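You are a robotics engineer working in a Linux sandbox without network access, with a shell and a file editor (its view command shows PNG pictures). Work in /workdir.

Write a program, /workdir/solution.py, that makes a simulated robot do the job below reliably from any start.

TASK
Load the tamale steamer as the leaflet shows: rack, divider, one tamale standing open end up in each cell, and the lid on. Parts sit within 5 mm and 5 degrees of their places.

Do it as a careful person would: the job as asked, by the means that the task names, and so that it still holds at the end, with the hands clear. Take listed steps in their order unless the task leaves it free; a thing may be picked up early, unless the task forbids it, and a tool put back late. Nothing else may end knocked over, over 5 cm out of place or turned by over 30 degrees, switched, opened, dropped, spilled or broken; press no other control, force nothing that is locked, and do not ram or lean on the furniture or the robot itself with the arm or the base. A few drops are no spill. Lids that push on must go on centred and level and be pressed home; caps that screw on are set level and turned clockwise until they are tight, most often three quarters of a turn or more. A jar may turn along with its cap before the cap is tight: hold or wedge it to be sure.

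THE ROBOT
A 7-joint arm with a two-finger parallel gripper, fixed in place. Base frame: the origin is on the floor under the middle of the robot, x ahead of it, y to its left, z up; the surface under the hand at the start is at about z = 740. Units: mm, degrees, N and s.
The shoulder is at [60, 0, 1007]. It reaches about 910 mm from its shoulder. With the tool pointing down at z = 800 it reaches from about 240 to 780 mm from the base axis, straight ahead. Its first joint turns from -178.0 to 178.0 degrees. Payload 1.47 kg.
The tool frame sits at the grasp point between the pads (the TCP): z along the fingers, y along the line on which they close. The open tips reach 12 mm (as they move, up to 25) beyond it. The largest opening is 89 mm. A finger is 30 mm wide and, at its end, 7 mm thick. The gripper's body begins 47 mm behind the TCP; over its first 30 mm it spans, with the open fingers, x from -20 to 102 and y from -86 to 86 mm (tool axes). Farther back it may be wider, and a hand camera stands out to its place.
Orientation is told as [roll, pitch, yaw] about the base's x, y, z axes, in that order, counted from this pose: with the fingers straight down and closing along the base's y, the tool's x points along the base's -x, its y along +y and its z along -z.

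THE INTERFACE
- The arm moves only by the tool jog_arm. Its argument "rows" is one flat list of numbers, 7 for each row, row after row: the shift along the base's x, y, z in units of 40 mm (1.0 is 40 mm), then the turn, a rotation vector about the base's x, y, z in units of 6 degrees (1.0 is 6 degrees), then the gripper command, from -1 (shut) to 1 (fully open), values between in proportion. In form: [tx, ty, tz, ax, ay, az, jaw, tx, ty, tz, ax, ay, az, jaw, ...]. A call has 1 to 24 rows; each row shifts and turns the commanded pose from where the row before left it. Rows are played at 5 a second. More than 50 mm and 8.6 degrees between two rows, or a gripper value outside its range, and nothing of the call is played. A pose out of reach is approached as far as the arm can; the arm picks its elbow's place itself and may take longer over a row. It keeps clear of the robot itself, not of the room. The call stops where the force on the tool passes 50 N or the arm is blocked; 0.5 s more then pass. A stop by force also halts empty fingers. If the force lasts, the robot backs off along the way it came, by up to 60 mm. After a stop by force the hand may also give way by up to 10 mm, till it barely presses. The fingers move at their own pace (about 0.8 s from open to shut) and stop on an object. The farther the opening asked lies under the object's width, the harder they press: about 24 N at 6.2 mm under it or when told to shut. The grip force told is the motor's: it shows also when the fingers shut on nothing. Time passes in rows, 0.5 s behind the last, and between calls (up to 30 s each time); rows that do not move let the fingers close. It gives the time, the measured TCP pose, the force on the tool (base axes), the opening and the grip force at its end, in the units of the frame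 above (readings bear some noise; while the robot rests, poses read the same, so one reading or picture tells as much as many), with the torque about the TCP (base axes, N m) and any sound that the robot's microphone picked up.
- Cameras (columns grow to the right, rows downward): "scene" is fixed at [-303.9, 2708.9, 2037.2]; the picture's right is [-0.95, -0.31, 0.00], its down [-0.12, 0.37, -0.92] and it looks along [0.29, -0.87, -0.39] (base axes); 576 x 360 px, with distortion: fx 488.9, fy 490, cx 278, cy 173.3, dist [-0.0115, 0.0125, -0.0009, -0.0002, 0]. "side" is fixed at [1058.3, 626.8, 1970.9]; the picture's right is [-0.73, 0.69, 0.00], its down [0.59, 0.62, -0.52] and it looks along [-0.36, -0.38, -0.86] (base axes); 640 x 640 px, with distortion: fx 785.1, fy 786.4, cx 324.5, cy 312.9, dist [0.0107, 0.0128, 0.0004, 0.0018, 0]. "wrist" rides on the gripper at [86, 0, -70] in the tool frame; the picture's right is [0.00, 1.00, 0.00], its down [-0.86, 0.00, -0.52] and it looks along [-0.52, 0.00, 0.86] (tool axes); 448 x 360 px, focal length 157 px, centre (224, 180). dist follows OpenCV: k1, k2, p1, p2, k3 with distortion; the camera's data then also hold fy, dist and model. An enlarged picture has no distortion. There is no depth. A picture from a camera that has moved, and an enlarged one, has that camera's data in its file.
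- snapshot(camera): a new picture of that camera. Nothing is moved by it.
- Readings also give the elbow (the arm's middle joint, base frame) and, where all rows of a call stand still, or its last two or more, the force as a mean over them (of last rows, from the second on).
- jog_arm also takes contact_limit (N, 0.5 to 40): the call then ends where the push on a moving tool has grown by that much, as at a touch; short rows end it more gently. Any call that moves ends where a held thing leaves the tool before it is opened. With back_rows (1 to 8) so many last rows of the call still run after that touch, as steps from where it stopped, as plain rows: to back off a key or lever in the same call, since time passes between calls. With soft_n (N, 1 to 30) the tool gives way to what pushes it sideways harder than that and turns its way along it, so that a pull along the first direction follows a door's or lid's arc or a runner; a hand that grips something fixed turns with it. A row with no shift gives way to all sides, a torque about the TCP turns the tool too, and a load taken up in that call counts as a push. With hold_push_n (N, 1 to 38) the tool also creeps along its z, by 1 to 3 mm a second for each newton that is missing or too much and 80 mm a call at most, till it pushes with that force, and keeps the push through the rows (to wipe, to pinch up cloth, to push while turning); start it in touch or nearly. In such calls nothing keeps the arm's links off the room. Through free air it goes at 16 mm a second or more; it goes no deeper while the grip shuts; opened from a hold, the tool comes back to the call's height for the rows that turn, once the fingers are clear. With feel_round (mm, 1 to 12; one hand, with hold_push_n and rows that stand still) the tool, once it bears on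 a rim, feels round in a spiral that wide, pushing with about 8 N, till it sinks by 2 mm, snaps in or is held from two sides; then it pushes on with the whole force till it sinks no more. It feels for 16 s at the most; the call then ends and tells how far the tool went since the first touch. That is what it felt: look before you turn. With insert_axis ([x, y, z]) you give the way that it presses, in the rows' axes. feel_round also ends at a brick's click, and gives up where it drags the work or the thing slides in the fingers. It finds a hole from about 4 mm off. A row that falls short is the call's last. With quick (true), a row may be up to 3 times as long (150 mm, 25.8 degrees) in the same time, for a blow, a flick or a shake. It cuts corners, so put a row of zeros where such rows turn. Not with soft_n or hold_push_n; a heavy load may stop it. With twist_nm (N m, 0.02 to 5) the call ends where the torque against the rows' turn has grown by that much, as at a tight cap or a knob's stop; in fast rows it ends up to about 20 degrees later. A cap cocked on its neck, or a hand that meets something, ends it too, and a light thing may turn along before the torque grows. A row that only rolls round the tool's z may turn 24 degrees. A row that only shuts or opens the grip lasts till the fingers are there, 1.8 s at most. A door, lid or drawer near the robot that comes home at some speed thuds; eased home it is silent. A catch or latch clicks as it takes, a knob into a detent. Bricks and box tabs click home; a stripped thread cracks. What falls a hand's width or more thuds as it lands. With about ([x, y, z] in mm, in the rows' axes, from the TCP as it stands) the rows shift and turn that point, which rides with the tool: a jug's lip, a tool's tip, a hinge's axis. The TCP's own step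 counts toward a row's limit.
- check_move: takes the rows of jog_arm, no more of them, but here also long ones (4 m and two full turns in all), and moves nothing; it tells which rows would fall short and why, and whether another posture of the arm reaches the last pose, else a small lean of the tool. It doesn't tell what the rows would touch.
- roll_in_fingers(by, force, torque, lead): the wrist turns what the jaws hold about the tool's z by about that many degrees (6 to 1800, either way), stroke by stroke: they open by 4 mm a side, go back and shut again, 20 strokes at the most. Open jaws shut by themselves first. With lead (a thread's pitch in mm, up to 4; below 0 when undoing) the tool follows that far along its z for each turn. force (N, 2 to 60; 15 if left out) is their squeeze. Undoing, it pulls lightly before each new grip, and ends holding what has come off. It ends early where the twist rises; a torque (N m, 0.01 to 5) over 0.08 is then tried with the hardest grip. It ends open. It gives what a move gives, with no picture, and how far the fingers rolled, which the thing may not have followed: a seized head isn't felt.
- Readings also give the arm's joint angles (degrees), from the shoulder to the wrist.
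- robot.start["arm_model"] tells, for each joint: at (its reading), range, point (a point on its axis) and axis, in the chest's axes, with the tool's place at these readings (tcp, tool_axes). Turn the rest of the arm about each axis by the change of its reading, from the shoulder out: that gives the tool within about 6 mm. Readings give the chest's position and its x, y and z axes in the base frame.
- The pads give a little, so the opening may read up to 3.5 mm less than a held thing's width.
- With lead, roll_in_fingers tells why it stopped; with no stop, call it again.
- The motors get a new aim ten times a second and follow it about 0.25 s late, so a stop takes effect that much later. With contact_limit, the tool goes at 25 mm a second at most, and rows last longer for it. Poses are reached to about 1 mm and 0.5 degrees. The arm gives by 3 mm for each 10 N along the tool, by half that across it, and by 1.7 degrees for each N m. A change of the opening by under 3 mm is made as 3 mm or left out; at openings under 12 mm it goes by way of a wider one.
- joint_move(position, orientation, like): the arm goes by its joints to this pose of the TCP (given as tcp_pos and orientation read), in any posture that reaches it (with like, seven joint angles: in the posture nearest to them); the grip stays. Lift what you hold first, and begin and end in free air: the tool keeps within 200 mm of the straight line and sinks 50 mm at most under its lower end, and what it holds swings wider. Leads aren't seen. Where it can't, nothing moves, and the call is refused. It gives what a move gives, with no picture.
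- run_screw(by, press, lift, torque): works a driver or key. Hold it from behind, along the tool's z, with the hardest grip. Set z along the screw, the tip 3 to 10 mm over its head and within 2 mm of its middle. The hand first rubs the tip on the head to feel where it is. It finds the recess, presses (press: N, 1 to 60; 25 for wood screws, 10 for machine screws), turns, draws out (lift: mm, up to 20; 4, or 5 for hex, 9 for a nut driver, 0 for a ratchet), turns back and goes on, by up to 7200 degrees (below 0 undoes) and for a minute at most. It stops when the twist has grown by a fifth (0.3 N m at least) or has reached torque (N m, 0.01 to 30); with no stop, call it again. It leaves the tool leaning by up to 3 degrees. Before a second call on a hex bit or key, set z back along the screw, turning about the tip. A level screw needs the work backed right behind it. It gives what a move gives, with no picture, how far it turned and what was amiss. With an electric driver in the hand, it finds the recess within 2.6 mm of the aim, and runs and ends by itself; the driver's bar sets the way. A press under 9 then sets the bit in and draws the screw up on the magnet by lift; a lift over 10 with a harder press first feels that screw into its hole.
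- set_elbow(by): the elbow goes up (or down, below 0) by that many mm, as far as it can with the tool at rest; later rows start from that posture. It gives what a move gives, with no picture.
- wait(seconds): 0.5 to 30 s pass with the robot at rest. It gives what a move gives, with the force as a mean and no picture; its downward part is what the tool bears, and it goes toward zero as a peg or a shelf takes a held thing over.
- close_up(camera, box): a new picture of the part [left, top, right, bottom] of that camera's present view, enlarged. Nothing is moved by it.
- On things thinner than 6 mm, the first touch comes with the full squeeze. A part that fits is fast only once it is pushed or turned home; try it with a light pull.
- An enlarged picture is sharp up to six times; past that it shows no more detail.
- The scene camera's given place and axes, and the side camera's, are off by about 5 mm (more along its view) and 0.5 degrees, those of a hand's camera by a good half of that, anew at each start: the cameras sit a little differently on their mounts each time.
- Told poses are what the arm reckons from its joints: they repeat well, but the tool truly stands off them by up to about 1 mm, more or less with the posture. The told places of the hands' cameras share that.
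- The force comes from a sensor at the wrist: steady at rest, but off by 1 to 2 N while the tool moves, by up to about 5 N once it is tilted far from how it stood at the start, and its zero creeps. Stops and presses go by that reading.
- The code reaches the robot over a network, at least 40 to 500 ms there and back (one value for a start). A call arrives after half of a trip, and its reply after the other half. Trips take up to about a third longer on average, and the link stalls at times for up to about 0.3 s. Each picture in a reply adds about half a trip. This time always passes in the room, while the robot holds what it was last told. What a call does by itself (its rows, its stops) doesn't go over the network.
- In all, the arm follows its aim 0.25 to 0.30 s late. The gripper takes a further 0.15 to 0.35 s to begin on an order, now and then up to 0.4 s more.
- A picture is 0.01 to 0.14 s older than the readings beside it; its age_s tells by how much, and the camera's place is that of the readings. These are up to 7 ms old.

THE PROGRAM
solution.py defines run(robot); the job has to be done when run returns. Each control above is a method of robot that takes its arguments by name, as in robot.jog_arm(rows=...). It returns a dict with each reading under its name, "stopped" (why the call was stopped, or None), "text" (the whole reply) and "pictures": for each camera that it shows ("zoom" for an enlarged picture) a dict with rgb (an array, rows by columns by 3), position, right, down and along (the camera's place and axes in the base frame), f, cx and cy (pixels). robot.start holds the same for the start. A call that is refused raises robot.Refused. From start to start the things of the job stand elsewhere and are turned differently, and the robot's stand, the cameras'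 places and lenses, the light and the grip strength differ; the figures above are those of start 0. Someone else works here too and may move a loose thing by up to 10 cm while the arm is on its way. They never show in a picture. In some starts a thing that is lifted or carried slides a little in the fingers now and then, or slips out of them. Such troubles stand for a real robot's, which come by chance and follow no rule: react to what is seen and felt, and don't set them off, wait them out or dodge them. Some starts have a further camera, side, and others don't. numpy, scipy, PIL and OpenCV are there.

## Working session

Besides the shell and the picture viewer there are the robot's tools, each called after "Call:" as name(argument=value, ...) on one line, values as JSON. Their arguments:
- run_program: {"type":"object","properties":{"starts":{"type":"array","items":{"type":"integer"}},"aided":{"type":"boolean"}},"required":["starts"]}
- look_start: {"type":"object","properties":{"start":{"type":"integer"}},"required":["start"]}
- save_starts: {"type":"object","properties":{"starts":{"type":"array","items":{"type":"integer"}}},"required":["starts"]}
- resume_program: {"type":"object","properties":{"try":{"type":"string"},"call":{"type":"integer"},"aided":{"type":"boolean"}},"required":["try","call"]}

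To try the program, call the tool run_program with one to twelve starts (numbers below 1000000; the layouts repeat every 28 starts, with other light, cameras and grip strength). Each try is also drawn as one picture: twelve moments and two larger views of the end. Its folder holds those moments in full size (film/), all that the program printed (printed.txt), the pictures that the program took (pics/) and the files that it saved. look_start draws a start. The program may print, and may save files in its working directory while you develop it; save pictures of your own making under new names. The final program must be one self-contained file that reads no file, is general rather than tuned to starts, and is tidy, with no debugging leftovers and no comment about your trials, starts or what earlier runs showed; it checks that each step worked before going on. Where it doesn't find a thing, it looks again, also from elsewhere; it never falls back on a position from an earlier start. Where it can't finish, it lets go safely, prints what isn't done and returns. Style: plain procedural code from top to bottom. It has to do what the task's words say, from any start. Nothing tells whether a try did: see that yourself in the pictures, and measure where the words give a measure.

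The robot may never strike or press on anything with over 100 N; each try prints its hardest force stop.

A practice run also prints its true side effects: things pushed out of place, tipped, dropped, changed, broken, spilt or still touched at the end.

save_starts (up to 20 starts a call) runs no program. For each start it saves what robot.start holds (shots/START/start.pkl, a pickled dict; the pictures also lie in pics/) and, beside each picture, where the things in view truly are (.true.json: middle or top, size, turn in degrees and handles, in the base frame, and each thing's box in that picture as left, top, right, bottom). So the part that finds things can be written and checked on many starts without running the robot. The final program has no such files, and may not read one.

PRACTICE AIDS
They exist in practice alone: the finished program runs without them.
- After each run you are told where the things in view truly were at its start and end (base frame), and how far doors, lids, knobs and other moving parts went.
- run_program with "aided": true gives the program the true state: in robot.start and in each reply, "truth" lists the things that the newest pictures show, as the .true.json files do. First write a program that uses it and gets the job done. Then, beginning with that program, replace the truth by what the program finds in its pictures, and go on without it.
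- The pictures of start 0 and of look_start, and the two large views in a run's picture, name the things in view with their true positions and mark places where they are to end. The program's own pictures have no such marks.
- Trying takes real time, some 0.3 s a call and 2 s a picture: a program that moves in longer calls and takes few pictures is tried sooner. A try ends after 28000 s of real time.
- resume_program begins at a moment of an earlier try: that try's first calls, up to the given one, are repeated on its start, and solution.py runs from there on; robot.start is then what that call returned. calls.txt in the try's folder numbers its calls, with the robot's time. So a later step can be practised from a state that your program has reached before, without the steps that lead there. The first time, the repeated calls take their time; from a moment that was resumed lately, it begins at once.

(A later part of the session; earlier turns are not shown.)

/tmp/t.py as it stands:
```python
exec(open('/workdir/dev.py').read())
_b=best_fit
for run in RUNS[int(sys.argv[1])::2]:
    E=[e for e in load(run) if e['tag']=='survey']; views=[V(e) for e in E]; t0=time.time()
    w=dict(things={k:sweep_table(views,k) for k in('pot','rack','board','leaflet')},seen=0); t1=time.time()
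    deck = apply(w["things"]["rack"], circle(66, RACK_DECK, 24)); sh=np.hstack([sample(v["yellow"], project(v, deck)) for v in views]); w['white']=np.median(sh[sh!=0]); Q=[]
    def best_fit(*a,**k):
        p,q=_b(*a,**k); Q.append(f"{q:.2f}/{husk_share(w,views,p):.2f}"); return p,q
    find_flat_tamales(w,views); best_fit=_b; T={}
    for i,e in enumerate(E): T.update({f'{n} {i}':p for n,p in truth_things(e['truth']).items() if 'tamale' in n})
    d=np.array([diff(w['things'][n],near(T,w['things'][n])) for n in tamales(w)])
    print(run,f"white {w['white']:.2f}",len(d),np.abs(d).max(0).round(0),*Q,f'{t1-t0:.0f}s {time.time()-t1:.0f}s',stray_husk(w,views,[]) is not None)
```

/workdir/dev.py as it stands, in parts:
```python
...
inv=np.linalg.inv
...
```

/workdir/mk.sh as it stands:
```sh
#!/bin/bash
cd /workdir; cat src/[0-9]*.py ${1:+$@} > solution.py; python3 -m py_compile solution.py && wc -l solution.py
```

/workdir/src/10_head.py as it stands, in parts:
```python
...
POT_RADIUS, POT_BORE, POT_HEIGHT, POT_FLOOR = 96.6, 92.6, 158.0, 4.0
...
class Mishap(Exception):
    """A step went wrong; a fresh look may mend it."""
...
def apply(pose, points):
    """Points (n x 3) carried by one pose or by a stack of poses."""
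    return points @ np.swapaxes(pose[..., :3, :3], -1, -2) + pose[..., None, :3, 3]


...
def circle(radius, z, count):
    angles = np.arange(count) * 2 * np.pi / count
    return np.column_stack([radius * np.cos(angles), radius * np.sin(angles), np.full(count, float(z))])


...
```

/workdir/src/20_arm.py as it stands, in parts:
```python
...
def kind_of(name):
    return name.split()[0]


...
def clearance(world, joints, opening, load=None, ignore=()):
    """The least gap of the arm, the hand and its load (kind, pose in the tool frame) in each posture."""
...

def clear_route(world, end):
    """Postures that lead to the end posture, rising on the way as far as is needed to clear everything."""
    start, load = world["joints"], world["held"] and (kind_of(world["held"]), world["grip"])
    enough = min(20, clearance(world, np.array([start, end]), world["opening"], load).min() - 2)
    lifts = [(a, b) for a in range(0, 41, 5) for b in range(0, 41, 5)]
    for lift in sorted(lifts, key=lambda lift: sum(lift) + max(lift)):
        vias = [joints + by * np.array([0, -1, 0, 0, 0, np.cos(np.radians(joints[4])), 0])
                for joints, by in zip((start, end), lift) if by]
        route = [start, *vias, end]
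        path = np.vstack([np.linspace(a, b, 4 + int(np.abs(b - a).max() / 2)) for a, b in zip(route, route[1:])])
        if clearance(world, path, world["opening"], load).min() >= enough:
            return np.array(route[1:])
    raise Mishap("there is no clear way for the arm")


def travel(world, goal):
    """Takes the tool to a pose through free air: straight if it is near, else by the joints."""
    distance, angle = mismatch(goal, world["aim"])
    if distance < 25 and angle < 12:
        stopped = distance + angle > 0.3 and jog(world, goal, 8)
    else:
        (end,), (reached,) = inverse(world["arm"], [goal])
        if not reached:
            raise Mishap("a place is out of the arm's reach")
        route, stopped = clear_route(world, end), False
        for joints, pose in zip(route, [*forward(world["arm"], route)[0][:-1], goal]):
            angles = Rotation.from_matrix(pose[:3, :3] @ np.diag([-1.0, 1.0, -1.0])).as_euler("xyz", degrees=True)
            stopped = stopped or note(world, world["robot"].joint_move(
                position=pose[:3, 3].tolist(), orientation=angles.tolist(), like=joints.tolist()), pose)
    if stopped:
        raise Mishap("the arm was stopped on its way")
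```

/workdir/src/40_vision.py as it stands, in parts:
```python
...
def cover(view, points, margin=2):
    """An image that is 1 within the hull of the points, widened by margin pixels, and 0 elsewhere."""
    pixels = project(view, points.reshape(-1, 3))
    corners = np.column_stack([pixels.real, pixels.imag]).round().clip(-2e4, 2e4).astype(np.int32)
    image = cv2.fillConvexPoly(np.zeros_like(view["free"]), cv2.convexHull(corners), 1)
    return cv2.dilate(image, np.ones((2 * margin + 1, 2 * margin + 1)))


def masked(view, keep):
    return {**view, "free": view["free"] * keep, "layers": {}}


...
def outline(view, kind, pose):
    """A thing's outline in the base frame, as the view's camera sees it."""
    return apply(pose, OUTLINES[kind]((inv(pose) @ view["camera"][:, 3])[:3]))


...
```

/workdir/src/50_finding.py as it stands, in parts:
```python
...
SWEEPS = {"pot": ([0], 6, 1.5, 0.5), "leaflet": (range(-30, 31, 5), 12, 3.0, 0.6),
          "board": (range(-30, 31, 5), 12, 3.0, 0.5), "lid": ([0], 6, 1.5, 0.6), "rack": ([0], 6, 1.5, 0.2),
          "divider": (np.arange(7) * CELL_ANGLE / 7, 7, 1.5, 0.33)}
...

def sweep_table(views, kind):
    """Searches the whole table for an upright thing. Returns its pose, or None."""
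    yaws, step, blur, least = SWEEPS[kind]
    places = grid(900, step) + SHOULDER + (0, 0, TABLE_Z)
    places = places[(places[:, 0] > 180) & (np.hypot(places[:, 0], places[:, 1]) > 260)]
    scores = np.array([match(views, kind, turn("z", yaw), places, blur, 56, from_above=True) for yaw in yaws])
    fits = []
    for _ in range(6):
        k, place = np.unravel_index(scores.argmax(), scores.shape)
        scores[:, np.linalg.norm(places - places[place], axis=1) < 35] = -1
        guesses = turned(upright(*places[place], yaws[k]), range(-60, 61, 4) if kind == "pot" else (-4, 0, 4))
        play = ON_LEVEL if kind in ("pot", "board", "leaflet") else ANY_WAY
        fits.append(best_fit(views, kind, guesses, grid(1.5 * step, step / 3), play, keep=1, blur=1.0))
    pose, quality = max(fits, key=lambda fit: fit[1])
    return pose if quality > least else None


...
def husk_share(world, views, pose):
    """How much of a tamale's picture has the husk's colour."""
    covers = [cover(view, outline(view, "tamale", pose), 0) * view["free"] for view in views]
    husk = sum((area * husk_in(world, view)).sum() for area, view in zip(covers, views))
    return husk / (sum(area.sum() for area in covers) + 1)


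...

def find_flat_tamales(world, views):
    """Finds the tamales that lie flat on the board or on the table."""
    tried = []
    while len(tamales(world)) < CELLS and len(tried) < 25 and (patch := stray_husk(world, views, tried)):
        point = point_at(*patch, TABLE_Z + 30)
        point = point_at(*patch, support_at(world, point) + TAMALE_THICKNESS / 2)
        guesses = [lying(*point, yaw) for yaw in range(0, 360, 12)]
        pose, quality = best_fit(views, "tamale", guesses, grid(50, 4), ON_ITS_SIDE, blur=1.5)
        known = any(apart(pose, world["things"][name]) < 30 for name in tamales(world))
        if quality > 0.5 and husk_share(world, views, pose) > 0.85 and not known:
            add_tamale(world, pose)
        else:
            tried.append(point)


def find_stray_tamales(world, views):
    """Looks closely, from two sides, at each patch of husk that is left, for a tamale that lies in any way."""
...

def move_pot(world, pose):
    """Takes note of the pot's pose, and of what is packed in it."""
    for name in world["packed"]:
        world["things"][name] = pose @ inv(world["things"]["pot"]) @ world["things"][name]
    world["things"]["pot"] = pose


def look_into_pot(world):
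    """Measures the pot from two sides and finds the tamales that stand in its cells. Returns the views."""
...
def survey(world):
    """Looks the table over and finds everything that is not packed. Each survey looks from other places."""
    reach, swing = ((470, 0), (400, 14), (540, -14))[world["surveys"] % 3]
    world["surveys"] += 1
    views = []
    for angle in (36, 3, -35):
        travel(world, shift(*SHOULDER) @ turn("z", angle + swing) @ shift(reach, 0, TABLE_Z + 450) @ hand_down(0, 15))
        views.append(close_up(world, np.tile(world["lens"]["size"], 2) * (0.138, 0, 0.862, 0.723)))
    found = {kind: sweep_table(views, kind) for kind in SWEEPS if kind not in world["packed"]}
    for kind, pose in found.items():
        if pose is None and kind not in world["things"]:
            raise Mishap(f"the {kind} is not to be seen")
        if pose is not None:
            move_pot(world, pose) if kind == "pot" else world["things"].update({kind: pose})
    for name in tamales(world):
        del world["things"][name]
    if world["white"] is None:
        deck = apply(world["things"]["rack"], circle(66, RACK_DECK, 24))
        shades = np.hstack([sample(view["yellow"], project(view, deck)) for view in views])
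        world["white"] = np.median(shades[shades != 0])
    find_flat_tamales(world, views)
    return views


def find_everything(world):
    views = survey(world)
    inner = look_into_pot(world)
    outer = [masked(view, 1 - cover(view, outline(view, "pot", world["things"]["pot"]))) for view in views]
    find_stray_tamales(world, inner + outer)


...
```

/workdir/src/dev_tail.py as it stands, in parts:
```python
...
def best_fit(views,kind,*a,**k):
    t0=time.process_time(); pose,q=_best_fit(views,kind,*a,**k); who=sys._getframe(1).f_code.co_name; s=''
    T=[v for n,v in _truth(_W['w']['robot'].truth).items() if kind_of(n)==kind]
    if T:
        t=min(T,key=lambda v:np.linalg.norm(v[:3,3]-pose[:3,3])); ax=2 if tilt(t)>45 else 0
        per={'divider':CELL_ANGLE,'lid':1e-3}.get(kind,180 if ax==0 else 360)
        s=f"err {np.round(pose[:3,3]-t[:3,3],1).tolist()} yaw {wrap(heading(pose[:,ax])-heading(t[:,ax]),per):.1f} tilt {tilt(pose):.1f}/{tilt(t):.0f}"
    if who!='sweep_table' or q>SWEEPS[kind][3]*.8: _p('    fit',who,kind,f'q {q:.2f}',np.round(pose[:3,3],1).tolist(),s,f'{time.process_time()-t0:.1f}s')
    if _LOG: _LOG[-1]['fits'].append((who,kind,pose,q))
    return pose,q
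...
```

```bash
cd /workdir && python3 - <<'E'
import re
p='src/50_finding.py'; s=open(p).read()
s=s.replace('''def sweep_table(views, kind):''','''def beside_pot(world, view):
    body = np.vstack([circle(POT_RADIUS, z, 36) for z in (0, POT_HEIGHT)])
    return masked(view, 1 - cover(view, apply(world["things"]["pot"], body)))


def sweep_table(views, kind):''')
s=s.replace('''if quality > 0.5 and husk_share(world, views, pose) > 0.85 and not known:''','''if quality > 0.33 and husk_share(world, views, pose) > 0.75 and not known:''')
s=s.replace('''        if pose is not None:
            move_pot(world, pose) if kind == "pot" else world["things"].update({kind: pose})
''','''        if pose is not None:
            note_pose(world, kind, pose)
''')
s=s.replace('''def move_pot(world, pose):
    """Takes note of the pot's pose, and of what is packed in it."""
    for name in world["packed"]:
        world["things"][name] = pose @ inv(world["things"]["pot"]) @ world["things"][name]
    world["things"]["pot"] = pose
''','''def note_pose(world, name, pose):
    """Takes note of where a thing is; what is packed goes with the pot."""
    for part in world["packed"] if name == "pot" else []:
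        world["things"][part] = pose @ inv(world["things"]["pot"]) @ world["things"][part]
    world["things"][name] = pose
''')
s=s.replace("    move_pot(world, pose)\n",'    note_pose(world, "pot", pose)\n')
s=s.replace('''    find_flat_tamales(world, views)
    return views
''','''    views = [beside_pot(world, view) for view in views]
    find_flat_tamales(world, views)
    return views
''')
s=s.replace('''    views = survey(world)
    inner = look_into_pot(world)
    outer = [masked(view, 1 - cover(view, outline(view, "pot", world["things"]["pot"]))) for view in views]
    find_stray_tamales(world, inner + outer)
''','''    views = survey(world)
    find_stray_tamales(world, look_into_pot(world) + views)
''')
open(p,'w').write(s)
s=open('/tmp/t.py').read()
s=s.replace("    find_flat_tamales(w,views)","    views=[beside_pot(w,v) for v in views]; find_flat_tamales(w,views)")
open('/tmp/t.py','w').write(s)
E
export OMP_NUM_THREADS=1 OPENBLAS_NUM_THREADS=1; (python3 /tmp/t.py 0 > /tmp/o0 2>&1 &  python3 /tmp/t.py 1 > /tmp/o1 2>&1; wait); cat /tmp/o0 /tmp/o1 | cut -c1-260
```

```text
009_start8 white 0.01 7 [7. 1. 2. 0. 1. 0.] 0.53/0.97 0.63/0.98 0.51/0.96 0.60/0.98 0.51/0.94 0.61/0.98 0.52/0.96 8s 10s False
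010_start2 white 0.02 7 [9. 1. 5. 0. 1. 0.] 0.49/0.97 0.50/0.97 0.50/0.96 0.54/0.93 0.47/0.95 0.40/0.93 0.46/0.94 7s 8s False
011_start10 white 0.03 7 [4. 1. 1. 0. 1. 0.] 0.54/0.94 0.55/0.95 0.56/0.95 0.51/0.90 0.49/0.92 0.51/0.93 0.50/0.91 8s 9s False
011_start12 white 0.02 7 [4. 1. 5. 0. 2. 0.] 0.49/0.96 0.51/0.93 0.54/0.96 0.53/0.98 0.48/0.94 0.53/0.97 0.48/0.94 8s 8s False
011_start3 white 0.01 7 [1. 1. 3. 0. 1. 0.] 0.57/0.95 0.61/0.97 0.56/0.95 0.54/0.95 0.60/0.96 0.55/0.95 0.60/0.97 8s 8s True
011_start4 white 0.03 7 [4. 1. 1. 0. 0. 0.] 0.48/0.93 0.53/0.96 0.49/0.93 0.44/0.93 0.53/0.96 0.51/0.96 0.44/0.92 8s 7s True
011_start6 white 0.00 7 [10.  1.  3.  0.  1.  0.] 0.43/0.92 0.43/0.88 0.40/0.90 0.43/0.91 0.36/0.90 0.44/0.91 0.39/0.89 7s 10s False
011_start9 white 0.03 7 [3. 1. 3. 0. 1. 0.] 0.54/0.96 0.49/0.94 0.54/0.96 0.51/0.91 0.47/0.94 0.52/0.96 0.47/0.93 9s 9s False
009_start1 white 0.05 7 [3. 1. 3. 0. 1. 0.] 0.58/0.96 0.63/0.98 0.58/0.94 0.55/0.95 0.60/0.98 0.56/0.97 0.56/0.94 8s 9s False
011_start0 white 0.01 7 [1. 0. 3. 0. 0. 0.] 0.60/0.96 0.57/0.96 0.59/0.91 0.62/0.95 0.57/0.96 0.58/0.93 0.57/0.92 7s 8s False
011_start11 white -0.01 7 [2. 1. 1. 0. 1. 0.] 0.48/0.89 0.53/0.90 0.50/0.87 0.55/0.91 0.53/0.85 0.54/0.90 0.50/0.85 8s 8s False
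011_start13 white 0.01 7 [1. 0. 2. 0. 0. 0.] 0.52/0.95 0.60/0.98 0.55/0.95 0.61/0.99 0.55/0.91 0.60/0.98 0.55/0.93 7s 7s True
011_start30 white 0.04 7 [5. 0. 1. 0. 1. 0.] 0.49/0.97 0.49/0.97 0.50/0.97 0.44/0.93 0.45/0.90 0.39/0.91 0.42/0.92 7s 8s False
011_start5 white 0.03 7 [1. 0. 5. 0. 1. 0.] 0.50/0.99 0.50/0.99 0.47/0.93 0.48/0.96 0.43/0.94 0.49/0.98 0.43/0.93 8s 7s False
011_start7 white 0.01 7 [5. 1. 3. 0. 2. 0.] 0.50/0.94 0.51/0.95 0.51/0.95 0.50/0.93 0.53/0.90 0.46/0.92 0.43/0.91 8s 10s True
```

```bash
cd /workdir && ./mk.sh src/dev_tail.py
```

```text
1262 solution.py
```

Call:
run_program(starts=[0], aided=true)

```text
start 0: the program ran to its end; ended at 213 s after 79 calls; force stops 0; side effects: steamer rack on the floor; picture: runs/012_start0/film.png
truly, at the start (base frame, mm): steamer pot middle [524.0, 69.0, 819.0], turned -2.0 degrees; steamer rack middle [436.0, -146.0, 814.0], turned -96.0 degrees; steamer divider middle [703.0, -171.0, 796.0], turned -70.0 degrees; husk tamale middle [414.0, 470.0, 768.0], turned -85.0 degrees; husk tamale middle [420.0, 392.0, 768.0], turned -85.0 degrees; husk tamale middle [427.0, 314.0, 768.0], turned -85.0 degrees; husk tamale middle [434.0, 237.0, 768.0], turned -85.0 degrees; husk tamale middle [564.0, 444.0, 768.0], turned -85.0 degrees; husk tamale middle [571.0, 366.0, 768.0], turned -85.0 degrees; husk tamale middle [578.0, 288.0, 768.0], turned -85.0 degrees; steamer lid middle [480.0, -446.0, 766.0], turned 140.0 degrees; tamale board middle [499.0, 360.0, 746.0], turned -85.0 degrees
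truly, at the end (base frame, mm): steamer pot middle [525.0, 71.0, 819.0], turned -1.0 degrees; steamer divider middle [703.0, -171.0, 796.0], turned -70.0 degrees; husk tamale middle [414.0, 470.0, 768.0], turned -85.0 degrees; husk tamale middle [420.0, 392.0, 768.0], turned -85.0 degrees; husk tamale middle [427.0, 314.0, 768.0], turned -85.0 degrees; husk tamale middle [434.0, 237.0, 768.0], turned -85.0 degrees; husk tamale middle [564.0, 444.0, 768.0], turned -85.0 degrees; husk tamale middle [571.0, 366.0, 768.0], turned -85.0 degrees; husk tamale middle [578.0, 288.0, 768.0], turned -85.0 degrees; steamer lid middle [480.0, -446.0, 766.0], turned 140.0 degrees
Mishap: the rack slipped out of the fingers.
Mishap: the rack is not to be seen.
Mishap: the rack is not to be seen.
Mishap: the rack is not to be seen.
Mishap: the rack is not to be seen.
Mishap: the rack is not to be seen.
Stopped, as it went wrong too often. Not done: rack, divider, tamales, lid.
```

```bash
cd /workdir && cut -c1-230 runs/012_start0/trace.txt | head -90
```

```text
1 0.8 jog<run<run [380.8, 133.6, 1100.0] [0.1, 0.0, 0.0] F [0.2, 0.1, 0.3] w 88.8 0.0 cmd 88.8 q [73, -33, -36, 118, -19, 90, -138] 
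2 4.3 travel<survey<calibrate [440.2, 276.2, 1189.6] [-0.1, 14.9, -143.9] F [0.0, 0.2, 0.2] w 88.8 0.1 cmd 88.8 q [40, -11, -3, 96, -1, 80, 0] 
3 PIC 0 survey<calibrate<persist
4 6.8 travel<survey<calibrate [529.5, 26.6, 1189.4] [0.1, 15.0, -177.0] F [-0.2, 0.0, 0.2] w 88.8 0.0 cmd 88.8 q [3, -11, 0, 96, 0, 79, 0] 
5 PIC 1 survey<calibrate<persist
6 8.5 travel<survey<calibrate [444.0, -269.1, 1190.1] [0.0, 15.1, 145.0] F [-0.3, 0.0, 0.5] w 88.8 0.0 cmd 88.8 q [-34, -11, -1, 97, 0, 79, 0] 
7 PIC 2 survey<calibrate<persist
    fit sweep_table pot q 0.78 [525.3, 68.7, 740.0] err [1.3, -0.3, 0.0] yaw 0.2 tilt 0.0/0 0.2s
    fit sweep_table leaflet q 0.84 [769.6, 280.0, 740.0]  0.0s
    fit sweep_table leaflet q 0.74 [781.2, 386.8, 740.0]  0.0s
    fit sweep_table leaflet q 0.66 [791.6, 487.6, 740.0]  0.0s
    fit sweep_table leaflet q 0.65 [772.9, 309.4, 740.0]  0.0s
    fit sweep_table leaflet q 0.63 [301.8, 325.4, 740.0]  0.0s
    fit sweep_table leaflet q 0.59 [301.6, 645.9, 740.0]  0.0s
    fit sweep_table board q 0.72 [499.7, 359.8, 740.0]  0.0s
    fit sweep_table board q 0.56 [914.2, 211.1, 740.0]  0.0s
    fit sweep_table board q 0.44 [486.3, 504.1, 740.0]  0.0s
    fit sweep_table board q 0.42 [494.2, 422.8, 740.0]  0.0s
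    fit sweep_table board q 0.55 [472.6, -775.6, 740.0]  0.0s
    fit sweep_table lid q 0.83 [481.5, -448.1, 739.4] err [1.5, -2.1, -0.6] yaw -0.0 tilt 0.2/0 0.0s
    fit sweep_table rack q 0.39 [436.6, -147.8, 737.4] err [0.6, -1.8, -2.6] yaw -83.2 tilt 0.1/0 0.0s
    fit sweep_table divider q 0.66 [707.4, -175.0, 739.3] err [2.9, 0.1, -0.7] yaw -0.4 tilt 0.7/0 0.1s
    fit find_flat_tamales tamale q 0.58 [565.6, 443.2, 768.4] err [1.6, -0.8, 0.4] yaw -0.1 tilt 90.0/90 1.2s
    fit find_flat_tamales tamale q 0.59 [415.6, 469.1, 768.4] err [1.6, -0.9, 0.4] yaw -0.1 tilt 90.0/90 1.1s
    fit find_flat_tamales tamale q 0.61 [422.5, 391.5, 768.3] err [2.5, -0.5, 0.3] yaw -0.3 tilt 90.0/90 1.0s
    fit find_flat_tamales tamale q 0.56 [572.5, 365.6, 768.3] err [1.5, -0.4, 0.3] yaw -0.1 tilt 90.0/90 1.1s
    fit find_flat_tamales tamale q 0.55 [579.6, 287.9, 768.4] err [1.6, -0.1, 0.4] yaw -0.2 tilt 90.0/90 1.3s
    fit find_flat_tamales tamale q 0.57 [429.5, 313.6, 768.3] err [2.5, -0.4, 0.3] yaw -0.2 tilt 90.0/90 1.2s
    fit find_flat_tamales tamale q 0.55 [436.3, 236.0, 768.4] err [2.3, -1.0, 0.4] yaw 0.4 tilt 90.0/90 1.1s
8 33.5 travel<calibrate<persist [446.1, -124.8, 952.1] [0.0, 24.9, 68.8] F [-0.1, 0.0, 0.4] w 88.8 0.0 cmd 88.8 q [-10, -7, 4, 128, -26, 68, 117] 
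9 PIC 3 calibrate<persist<run
    fit inspect rack q 0.45 [434.8, -146.6, 737.0] err [-1.2, -0.6, -3.0] yaw 90.0 tilt 0.1/0 0.0s
    fit inspect rack q 0.77 [434.8, -146.5, 736.8] err [-1.2, -0.5, -3.2] yaw -0.1 tilt 0.1/0 0.1s
10 35.2 travel<calibrate<persist [434.9, -146.4, 951.9] [-0.1, 0.0, 68.9] F [0.2, 0.0, 0.6] w 88.8 0.0 cmd 88.8 q [-21, -12, -1, 132, 0, 60, 90] 
11 PIC 4 calibrate<persist<run
    fit inspect rack q 0.74 [435.4, -146.3, 737.2] err [-0.6, -0.3, -2.8] yaw -0.0 tilt 0.1/0 0.0s
    fit inspect rack q 0.74 [435.4, -146.3, 737.2] err [-0.6, -0.3, -2.8] yaw -0.0 tilt 0.2/0 0.1s
12 38.1 travel<calibrate<persist [435.8, -146.8, 952.0] [-0.1, 0.0, 158.9] F [0.2, 0.0, 0.3] w 88.8 0.1 cmd 88.8 q [-20, -12, -1, 132, 0, 60, 0] 
13 PIC 5 calibrate<persist<run
    fit inspect rack q 0.74 [435.3, -147.4, 736.9] err [-0.7, -1.4, -3.1] yaw -0.0 tilt 0.2/0 0.1s
    fit inspect rack q 0.74 [435.3, -147.4, 736.9] err [-0.7, -1.4, -3.1] yaw -0.0 tilt 0.2/0 0.1s
14 41.0 travel<calibrate<persist [435.5, -147.6, 952.3] [0.0, 0.0, -111.3] F [-0.3, -0.1, 0.2] w 88.8 0.0 cmd 88.8 q [-20, -12, -2, 132, 0, 60, -90] 
15 PIC 6 calibrate<persist<run
    fit inspect rack q 0.74 [436.7, -147.7, 736.8] err [0.7, -1.7, -3.2] yaw -0.0 tilt 0.1/0 0.0s
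    fit inspect rack q 0.74 [436.7, -147.7, 736.8] err [0.7, -1.7, -3.2] yaw -0.0 tilt 0.1/0 0.1s
16 42.7 travel<calibrate<persist [428.1, -171.2, 952.1] [-0.1, 24.8, -111.5] F [-0.3, 0.3, 0.3] w 88.8 0.1 cmd 88.8 q [-33, -6, -4, 128, 25, 68, -117] 
17 PIC 7 calibrate<persist<run
    fit inspect rack q 0.77 [436.9, -147.0, 736.6] err [0.9, -1.0, -3.4] yaw -0.1 tilt 0.0/0 0.0s
    fit inspect rack q 0.77 [436.9, -147.0, 736.6] err [0.9, -1.0, -3.4] yaw -0.1 tilt 0.1/0 0.1s
18 46.1 travel<survey<find_everything [316.4, 306.2, 1190.2] [0.1, 15.1, -129.9] F [-0.1, 0.1, 0.3] w 88.8 0.1 cmd 88.8 q [48, -24, 2, 108, 1, 81, -1] 
19 PIC 8 survey<find_everything<persist
20 48.5 travel<survey<find_everything [442.1, 118.2, 1189.9] [0.0, 14.8, -162.9] F [-0.4, 0.1, 0.5] w 88.8 0.1 cmd 88.8 q [17, -24, 0, 108, 0, 81, 0] 
21 PIC 9 survey<find_everything<persist
22 50.9 travel<survey<find_everything [433.5, -143.2, 1190.2] [-0.1, 14.9, 159.2] F [-0.5, 0.3, 0.0] w 88.8 0.0 cmd 88.8 q [-20, -24, -1, 108, 0, 81, 0] 
23 PIC 10 survey<find_everything<persist
    fit sweep_table pot q 0.83 [525.2, 69.6, 740.0] err [1.2, 0.6, 0.0] yaw 0.2 tilt 0.0/0 0.2s
    fit sweep_table leaflet q 0.83 [770.9, 280.5, 740.0]  0.0s
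    fit sweep_table leaflet q 0.70 [783.0, 391.8, 740.0]  0.0s
    fit sweep_table leaflet q 0.83 [770.8, 279.8, 740.0]  0.0s
    fit sweep_table leaflet q 0.60 [778.7, 351.8, 740.0]  0.0s
    fit sweep_table leaflet q 0.64 [774.3, 312.1, 740.0]  0.0s
    fit sweep_table leaflet q 0.58 [793.4, 487.8, 740.0]  0.0s
    fit sweep_table board q 0.74 [913.5, 208.5, 740.0]  0.0s
    fit sweep_table board q 0.75 [499.4, 360.9, 740.0]  0.0s
    fit sweep_table board q 0.57 [915.1, 223.5, 740.0]  0.0s
    fit sweep_table board q 0.45 [503.5, 314.9, 740.0]  0.0s
    fit sweep_table board q 0.42 [486.6, 504.0, 740.0]  0.0s
    fit sweep_table board q 0.41 [475.2, 538.9, 740.0]  0.0s
    fit sweep_table lid q 0.81 [481.0, -447.9, 740.0] err [1.0, -1.9, -0.0] yaw -0.0 tilt 0.1/0 0.0s
    fit sweep_table rack q 0.38 [436.4, -146.4, 739.0] err [0.4, -0.4, -1.0] yaw -83.3 tilt 0.1/0 0.0s
    fit sweep_table divider q 0.63 [706.0, -174.8, 741.7] err [1.5, 0.3, 1.7] yaw -0.0 tilt 0.2/0 0.1s
    fit find_flat_tamales tamale q 0.58 [421.9, 393.2, 768.6] err [1.9, 1.2, 0.6] yaw -0.1 tilt 90.0/90 1.1s
    fit find_flat_tamales tamale q 0.64 [565.8, 444.8, 768.5] err [1.8, 0.8, 0.5] yaw -0.3 tilt 89.9/90 1.0s
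    fit find_flat_tamales tamale q 0.59 [414.8, 471.0, 768.6] err [0.8, 1.0, 0.6] yaw -0.1 tilt 90.0/90 1.1s
    fit find_flat_tamales tamale q 0.65 [572.5, 367.0, 768.6] err [1.5, 1.0, 0.6] yaw -0.2 tilt 90.0/90 1.1s
    fit find_flat_tamales tamale q 0.56 [428.7, 315.3, 768.6] err [1.7, 1.3, 0.6] yaw -0.3 tilt 90.0/90 1.1s
    fit find_flat_tamales tamale q 0.64 [579.6, 289.0, 768.6] err [1.6, 1.0, 0.6] yaw -0.1 tilt 89.9/90 1.1s
    fit find_flat_tamales tamale q 0.59 [435.2, 237.2, 768.5] err [1.2, 0.2, 0.5] yaw -0.4 tilt 90.0/90 1.0s
24 72.8 travel<view_from_above<look_into_pot [501.4, 112.6, 1010.1] [-0.2, -0.1, 118.6] F [0.0, 0.0, 0.2] w 88.8 0.2 cmd 88.8 q [9, -4, 5, 114, 1, 70, 75] 
25 PIC 11 look_into_pot<find_everything<persist
26 76.7 travel<view_from_above<look_into_pot [515.7, 19.5, 1010.1] [-0.1, 0.0, -101.8] F [0.2, 0.2, 0.5] w 88.8 0.0 cmd 88.8 q [7, -4, -5, 114, 0, 70, -76] 
27 PIC 12 look_into_pot<find_everything<persist
    fit look_into_pot pot q 0.63 [524.5, 69.3, 740.0] err [0.5, 0.3, 0.0] yaw 0.1 tilt 0.0/0 0.1s
    plan rack ([525.0, 69.0, 744.0], 'tilt', 0, 'lean', 0) 1.4s
28 80.2 travel<move<fit_part [436.0, -147.1, 961.5] [0.0, 0.2, -179.5] F [-0.1, 0.0, 0.5] w 88.8 0.1 cmd 88.8 q [-21, -12, -1, 131, 0, 61, -22] 
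29 PIC 13 inspect<move<fit_part
    fit inspect rack q 0.44 [436.2, -147.0, 738.8] err [0.2, -1.0, -1.2] yaw 89.9 tilt 0.2/0 0.1s
    fit inspect rack q 0.75 [436.2, -146.9, 738.8] err [0.2, -0.9, -1.2] yaw -0.2 tilt 0.3/0 0.1s
    plan rack ([525.0, 69.0, 744.0], 'tilt', 0, 'lean', 0) 1.5s
30 84.6 travel<pick_up<move [435.3, -147.9, 962.2] [-0.2, 0.2, 98.8] F [0.1, 0.3, 0.5] w 88.8 0.1 cmd 88.8 q [-24, -12, 2, 131, 0, 61, 59] 
```

View /workdir/runs/012_start0/film.png

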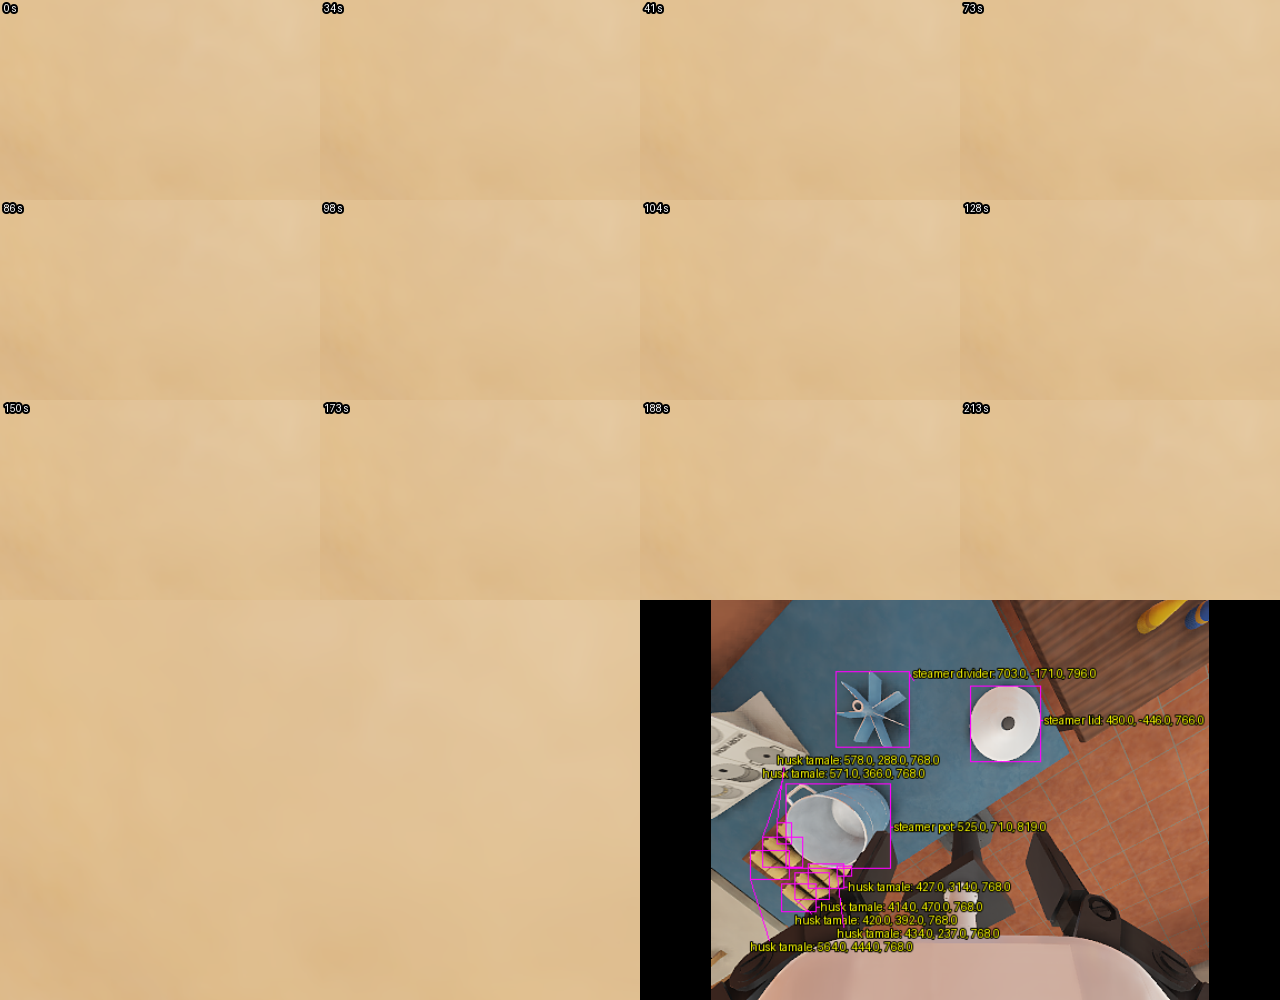

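```bash
cd /workdir && cut -c1-250 runs/012_start0/trace.txt | sed -n 91,112p; grep -n -i "slip\|slid" -r runs/0*/printed.txt | cut -c1-200 | head -20; ls runs
```

```text
31 86.4 set_opening<pick_up<move [435.2, -148.0, 962.3] [-0.3, 0.2, 98.8] F [-0.1, 0.2, 0.5] w 44.1 0.1 cmd 44.0 q [-24, -12, 2, 131, 0, 61, 59] 
32 90.2 jog<pick_up<move [435.3, -147.7, 881.4] [-0.2, 0.2, 98.8] F [0.0, 0.3, 0.4] w 44.1 0.1 cmd 44.0 q [-23, -6, 2, 139, 0, 47, 60] 
33 PIC 14 inspect<pick_up<move
    fit inspect rack q 0.71 [435.9, -147.1, 739.3] err [-0.1, -1.1, -0.7] yaw -0.2 tilt 0.1/0 0.0s
    fit inspect rack q 0.71 [435.9, -147.2, 739.4] err [-0.1, -1.2, -0.6] yaw -0.2 tilt 0.2/0 0.1s
34 92.3 set_opening<pick_up<move [435.4, -147.7, 881.7] [-0.3, 0.2, 98.8] F [0.1, 0.1, 0.3] w 14.1 24.2 cmd 0.0 q [-23, -6, 2, 139, 0, 47, 60] 
35 93.7 jog<pick_up<move [435.3, -147.5, 932.3] [-0.3, 0.2, 98.8] F [0.1, 0.2, -0.8] w 14.1 24.3 cmd 0.0 q [-23, -11, 2, 134, 0, 56, 60] 
36 95.3 travel<put_down<move [362.4, -119.4, 1032.9] [0.1, 0.8, 98.8] F [0.0, 0.2, -1.4] w 14.1 24.1 cmd 0.0 q [-23, -30, 2, 134, 0, 76, 60] 
37 97.2 travel<put_down<move [456.8, 25.2, 1112.4] [0.0, 0.1, 177.2] F [-0.6, 3.4, -0.2] w 0.0 19.8 cmd 0.0 q [3, -15, 1, 109, 0, 86, 6] the held thing left the tool; the commanded pose is now the 
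MISHAP the rack slipped out of the fingers
38 98.0 jog<back_off<back_off [455.9, 21.3, 1112.1] [0.1, 0.0, 176.5] F [-0.1, 0.0, 0.0] w 0.0 19.4 cmd 0.0 q [3, -15, 0, 109, 0, 86, 7]  heard: thud, thud
39 100.3 set_opening<back_off<back_off [455.9, 21.2, 1112.0] [0.1, 0.0, 176.5] F [-0.1, -0.1, 0.0] w 88.5 0.2 cmd 88.8 q [2, -15, 0, 109, 0, 86, 7] 
40 101.6 travel<survey<find_everything [560.7, 202.4, 1189.7] [0.0, 14.8, -157.7] F [-0.4, 0.5, 0.4] w 88.5 0.0 cmd 88.8 q [12, 4, 10, 80, -1, 81, 0] 
41 PIC 15 survey<find_everything<persist
42 103.9 travel<survey<find_everything [590.8, -101.8, 1189.5] [0.0, 14.9, 169.3] F [-0.4, 0.4, 0.5] w 88.5 0.1 cmd 88.8 q [-5, 4, -6, 80, 0, 81, 0] 
43 PIC 16 survey<find_everything<persist
44 105.6 travel<survey<find_everything [414.0, -407.0, 1189.3] [0.0, 14.7, 131.1] F [-0.7, 0.8, 0.5] w 88.5 0.0 cmd 88.8 q [-46, 4, -3, 80, 0, 81, 0] 
45 PIC 17 survey<find_everything<persist
    fit sweep_table pot q 0.79 [526.2, 71.0, 740.0] err [1.2, -0.0, 0.0] yaw -0.3 tilt 0.0/0 0.2s
    fit sweep_table leaflet q 0.84 [769.4, 280.0, 740.0]  0.0s
    fit sweep_table leaflet q 0.65 [303.3, 256.9, 740.0]  0.0s
    fit sweep_table leaflet q 0.65 [303.4, 272.8, 740.0]  0.0s
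runs/012_start0/printed.txt:1:Mishap: the rack slipped out of the fingers.
002_start1
003_start8
004_start8
005_start8
006_start8
007_start8
008_start8
009_start1
009_start8
010_start2
011_start0
011_start10
011_start11
011_start12
011_start13
011_start3
011_start30
011_start4
011_start5
011_start6
011_start7
011_start9
012_start0
```

```bash
cd /workdir && python3 - <<'E'
p='src/20_arm.py'; s=open(p).read()
a=s.index('def clear_route'); b=s.index('def travel')
s=s[:a]+'''def clear_route(world, end):
    """Postures that lead to the end posture and clear everything, rising no more than is needed.

    A load that has to clear the pot's rim rises beside the pot and crosses the rim on the level.
    """
    start, load = world["joints"], world["held"] and (kind_of(world["held"]), world["grip"])
    enough = min(20, clearance(world, np.array([start, end]), world["opening"], load).min() - 2)
    lift = np.array([[0, -1, 0, 0, 0, np.cos(np.radians(joints[4])), 0] for joints in (start, end)])
    swing = np.sign(start[0] - end[0]) * np.eye(7)[0]
    options = [(a, b, c) for a in range(0, 41, 5) for b in range(0, 41, 5) for c in range(0, 41 if load else 1, 5)]
    for a, b, c in sorted(options, key=lambda option: sum(option[:2]) + max(option[:2])):
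        route = [start, *[start + a * lift[0]][:a], *[end + b * lift[1] + c * swing][:b + c], end]
        path = np.vstack([np.linspace(one, other, 4 + int(np.abs(other - one).max() / 2))
                          for one, other in zip(route, route[1:])])
        if clearance(world, path, world["opening"], load).min() >= enough:
            return np.array(route[1:])
    raise Mishap("there is no clear way for the arm")


'''+s[b:]
open(p,'w').write(s)
p='src/dev_tail.py'; s=open(p).read()
s=s.replace("if who!='sweep_table' or q>SWEEPS[kind][3]*.8:","if who!='sweep_table' or (q>SWEEPS[kind][3]*.8 and kind not in('board','leaflet')):")
open(p,'w').write(s)
E
./mk.sh src/dev_tail.py
```

```text
1266 solution.py
```

Call:
run_program(starts=[1,3], aided=true)

```text
start 1: the program ran to its end; ended at 849 s after 391 calls; force stops 0; side effects: none; picture: runs/013_start1/film.png
truly, at the start (base frame, mm): steamer pot middle [580.0, 2.0, 819.0], turned -3.0 degrees; steamer rack middle [527.0, -213.0, 814.0], turned -91.0 degrees; steamer divider middle [758.0, -236.0, 796.0], turned -84.0 degrees; husk tamale middle [520.0, 416.0, 768.0], turned -94.0 degrees; husk tamale middle [514.0, 338.0, 768.0], turned -94.0 degrees; husk tamale middle [508.0, 261.0, 768.0], turned -94.0 degrees; husk tamale middle [502.0, 183.0, 768.0], turned -94.0 degrees; husk tamale middle [664.0, 366.0, 768.0], turned -94.0 degrees; husk tamale middle [659.0, 289.0, 768.0], turned -94.0 degrees; husk tamale middle [653.0, 211.0, 768.0], turned -94.0 degrees; steamer lid middle [509.0, -453.0, 766.0], turned -11.0 degrees
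truly, at the end (base frame, mm): steamer pot middle [581.0, 2.0, 819.0], turned -3.0 degrees; steamer rack middle [580.0, 3.0, 818.0], turned -2.0 degrees; steamer divider middle [577.0, 6.0, 826.0], turned -54.0 degrees; husk tamale middle [520.0, 416.0, 768.0], turned -94.0 degrees; husk tamale middle [569.0, 65.0, 827.0], turned 100.0 degrees; husk tamale middle [623.0, 50.0, 827.0], turned 45.0 degrees; husk tamale middle [643.0, 0.0, 827.0], turned -2.0 degrees; husk tamale middle [664.0, 366.0, 768.0], turned -94.0 degrees; husk tamale middle [659.0, 289.0, 768.0], turned -94.0 degrees; husk tamale middle [653.0, 211.0, 768.0], turned -94.0 degrees; steamer lid middle [509.0, -453.0, 766.0], turned -11.0 degrees; tamale board middle [586.0, 294.0, 746.0], turned -94.0 degrees; steamer leaflet middle [894.0, 262.0, 873.0], turned -94.0 degrees
Mishap: the tamale slipped out of the fingers.
Mishap: the tamale is not where it should be.
Mishap: the tamale is not where it should be.
Mishap: the tamale is not where it should be.
Mishap: the tamale is not where it should be.
Mishap: the tamale is not where it should be.
Mishap: the tamale is not where it should be.
Mishap: the tamale is not where it should be.
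Mishap: the tamale is not where it should be.
Mishap: the tamale is not where it should be.
Mishap: the tamale is not where it should be.
Mishap: the tamale is not where it should be.
Stopped, as it went wrong too often. Not done: tamales, lid.

start 3: the program ran to its end; ended at 740 s after 304 calls; force stops 0; side effects: none; picture: runs/013_start3/film.png
truly, at the start (base frame, mm): steamer pot middle [612.0, 110.0, 819.0], turned -4.0 degrees; steamer rack middle [496.0, -119.0, 814.0], turned -169.0 degrees; steamer divider middle [754.0, -118.0, 796.0], turned 91.0 degrees; husk tamale middle [490.0, 543.0, 768.0], turned -89.0 degrees; husk tamale middle [492.0, 465.0, 768.0], turned -89.0 degrees; husk tamale middle [493.0, 387.0, 768.0], turned -89.0 degrees; husk tamale middle [495.0, 309.0, 768.0], turned -89.0 degrees; husk tamale middle [639.0, 506.0, 768.0], turned -89.0 degrees; husk tamale middle [641.0, 428.0, 768.0], turned -89.0 degrees; husk tamale middle [642.0, 350.0, 768.0], turned -89.0 degrees; steamer lid middle [581.0, -371.0, 766.0], turned -17.0 degrees
truly, at the end (base frame, mm): steamer pot middle [612.0, 110.0, 819.0], turned -4.0 degrees; steamer rack middle [612.0, 111.0, 818.0], turned 176.0 degrees; steamer divider middle [614.0, 107.0, 826.0], turned 99.0 degrees; husk tamale middle [490.0, 543.0, 768.0], turned -89.0 degrees; husk tamale middle [492.0, 465.0, 768.0], turned -89.0 degrees; husk tamale middle [493.0, 387.0, 768.0], turned -89.0 degrees; husk tamale middle [681.0, 107.0, 827.0], turned -4.0 degrees; husk tamale middle [639.0, 506.0, 768.0], turned -89.0 degrees; husk tamale middle [641.0, 428.0, 768.0], turned -89.0 degrees; husk tamale middle [642.0, 350.0, 768.0], turned -89.0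 degrees; steamer lid middle [581.0, -371.0, 766.0], turned -17.0 degrees; steamer leaflet middle [910.0, 358.0, 873.0], turned -88.0 degrees; tamale board middle [568.0, 427.0, 746.0], turned -89.0 degrees
Mishap: the tamale is not where it should be.
Mishap: the tamale is not where it should be.
Mishap: the tamale is not where it should be.
Mishap: the tamale is not where it should be.
Mishap: the tamale is not where it should be.
Mishap: the tamale is not where it should be.
Mishap: the tamale is not where it should be.
Mishap: the tamale is not where it should be.
Mishap: the tamale is not where it should be.
Mishap: the tamale is not where it should be.
Mishap: the tamale is not where it should be.
Mishap: the tamale is not where it should be.
Stopped, as it went wrong too often. Not done: tamales, lid.
```

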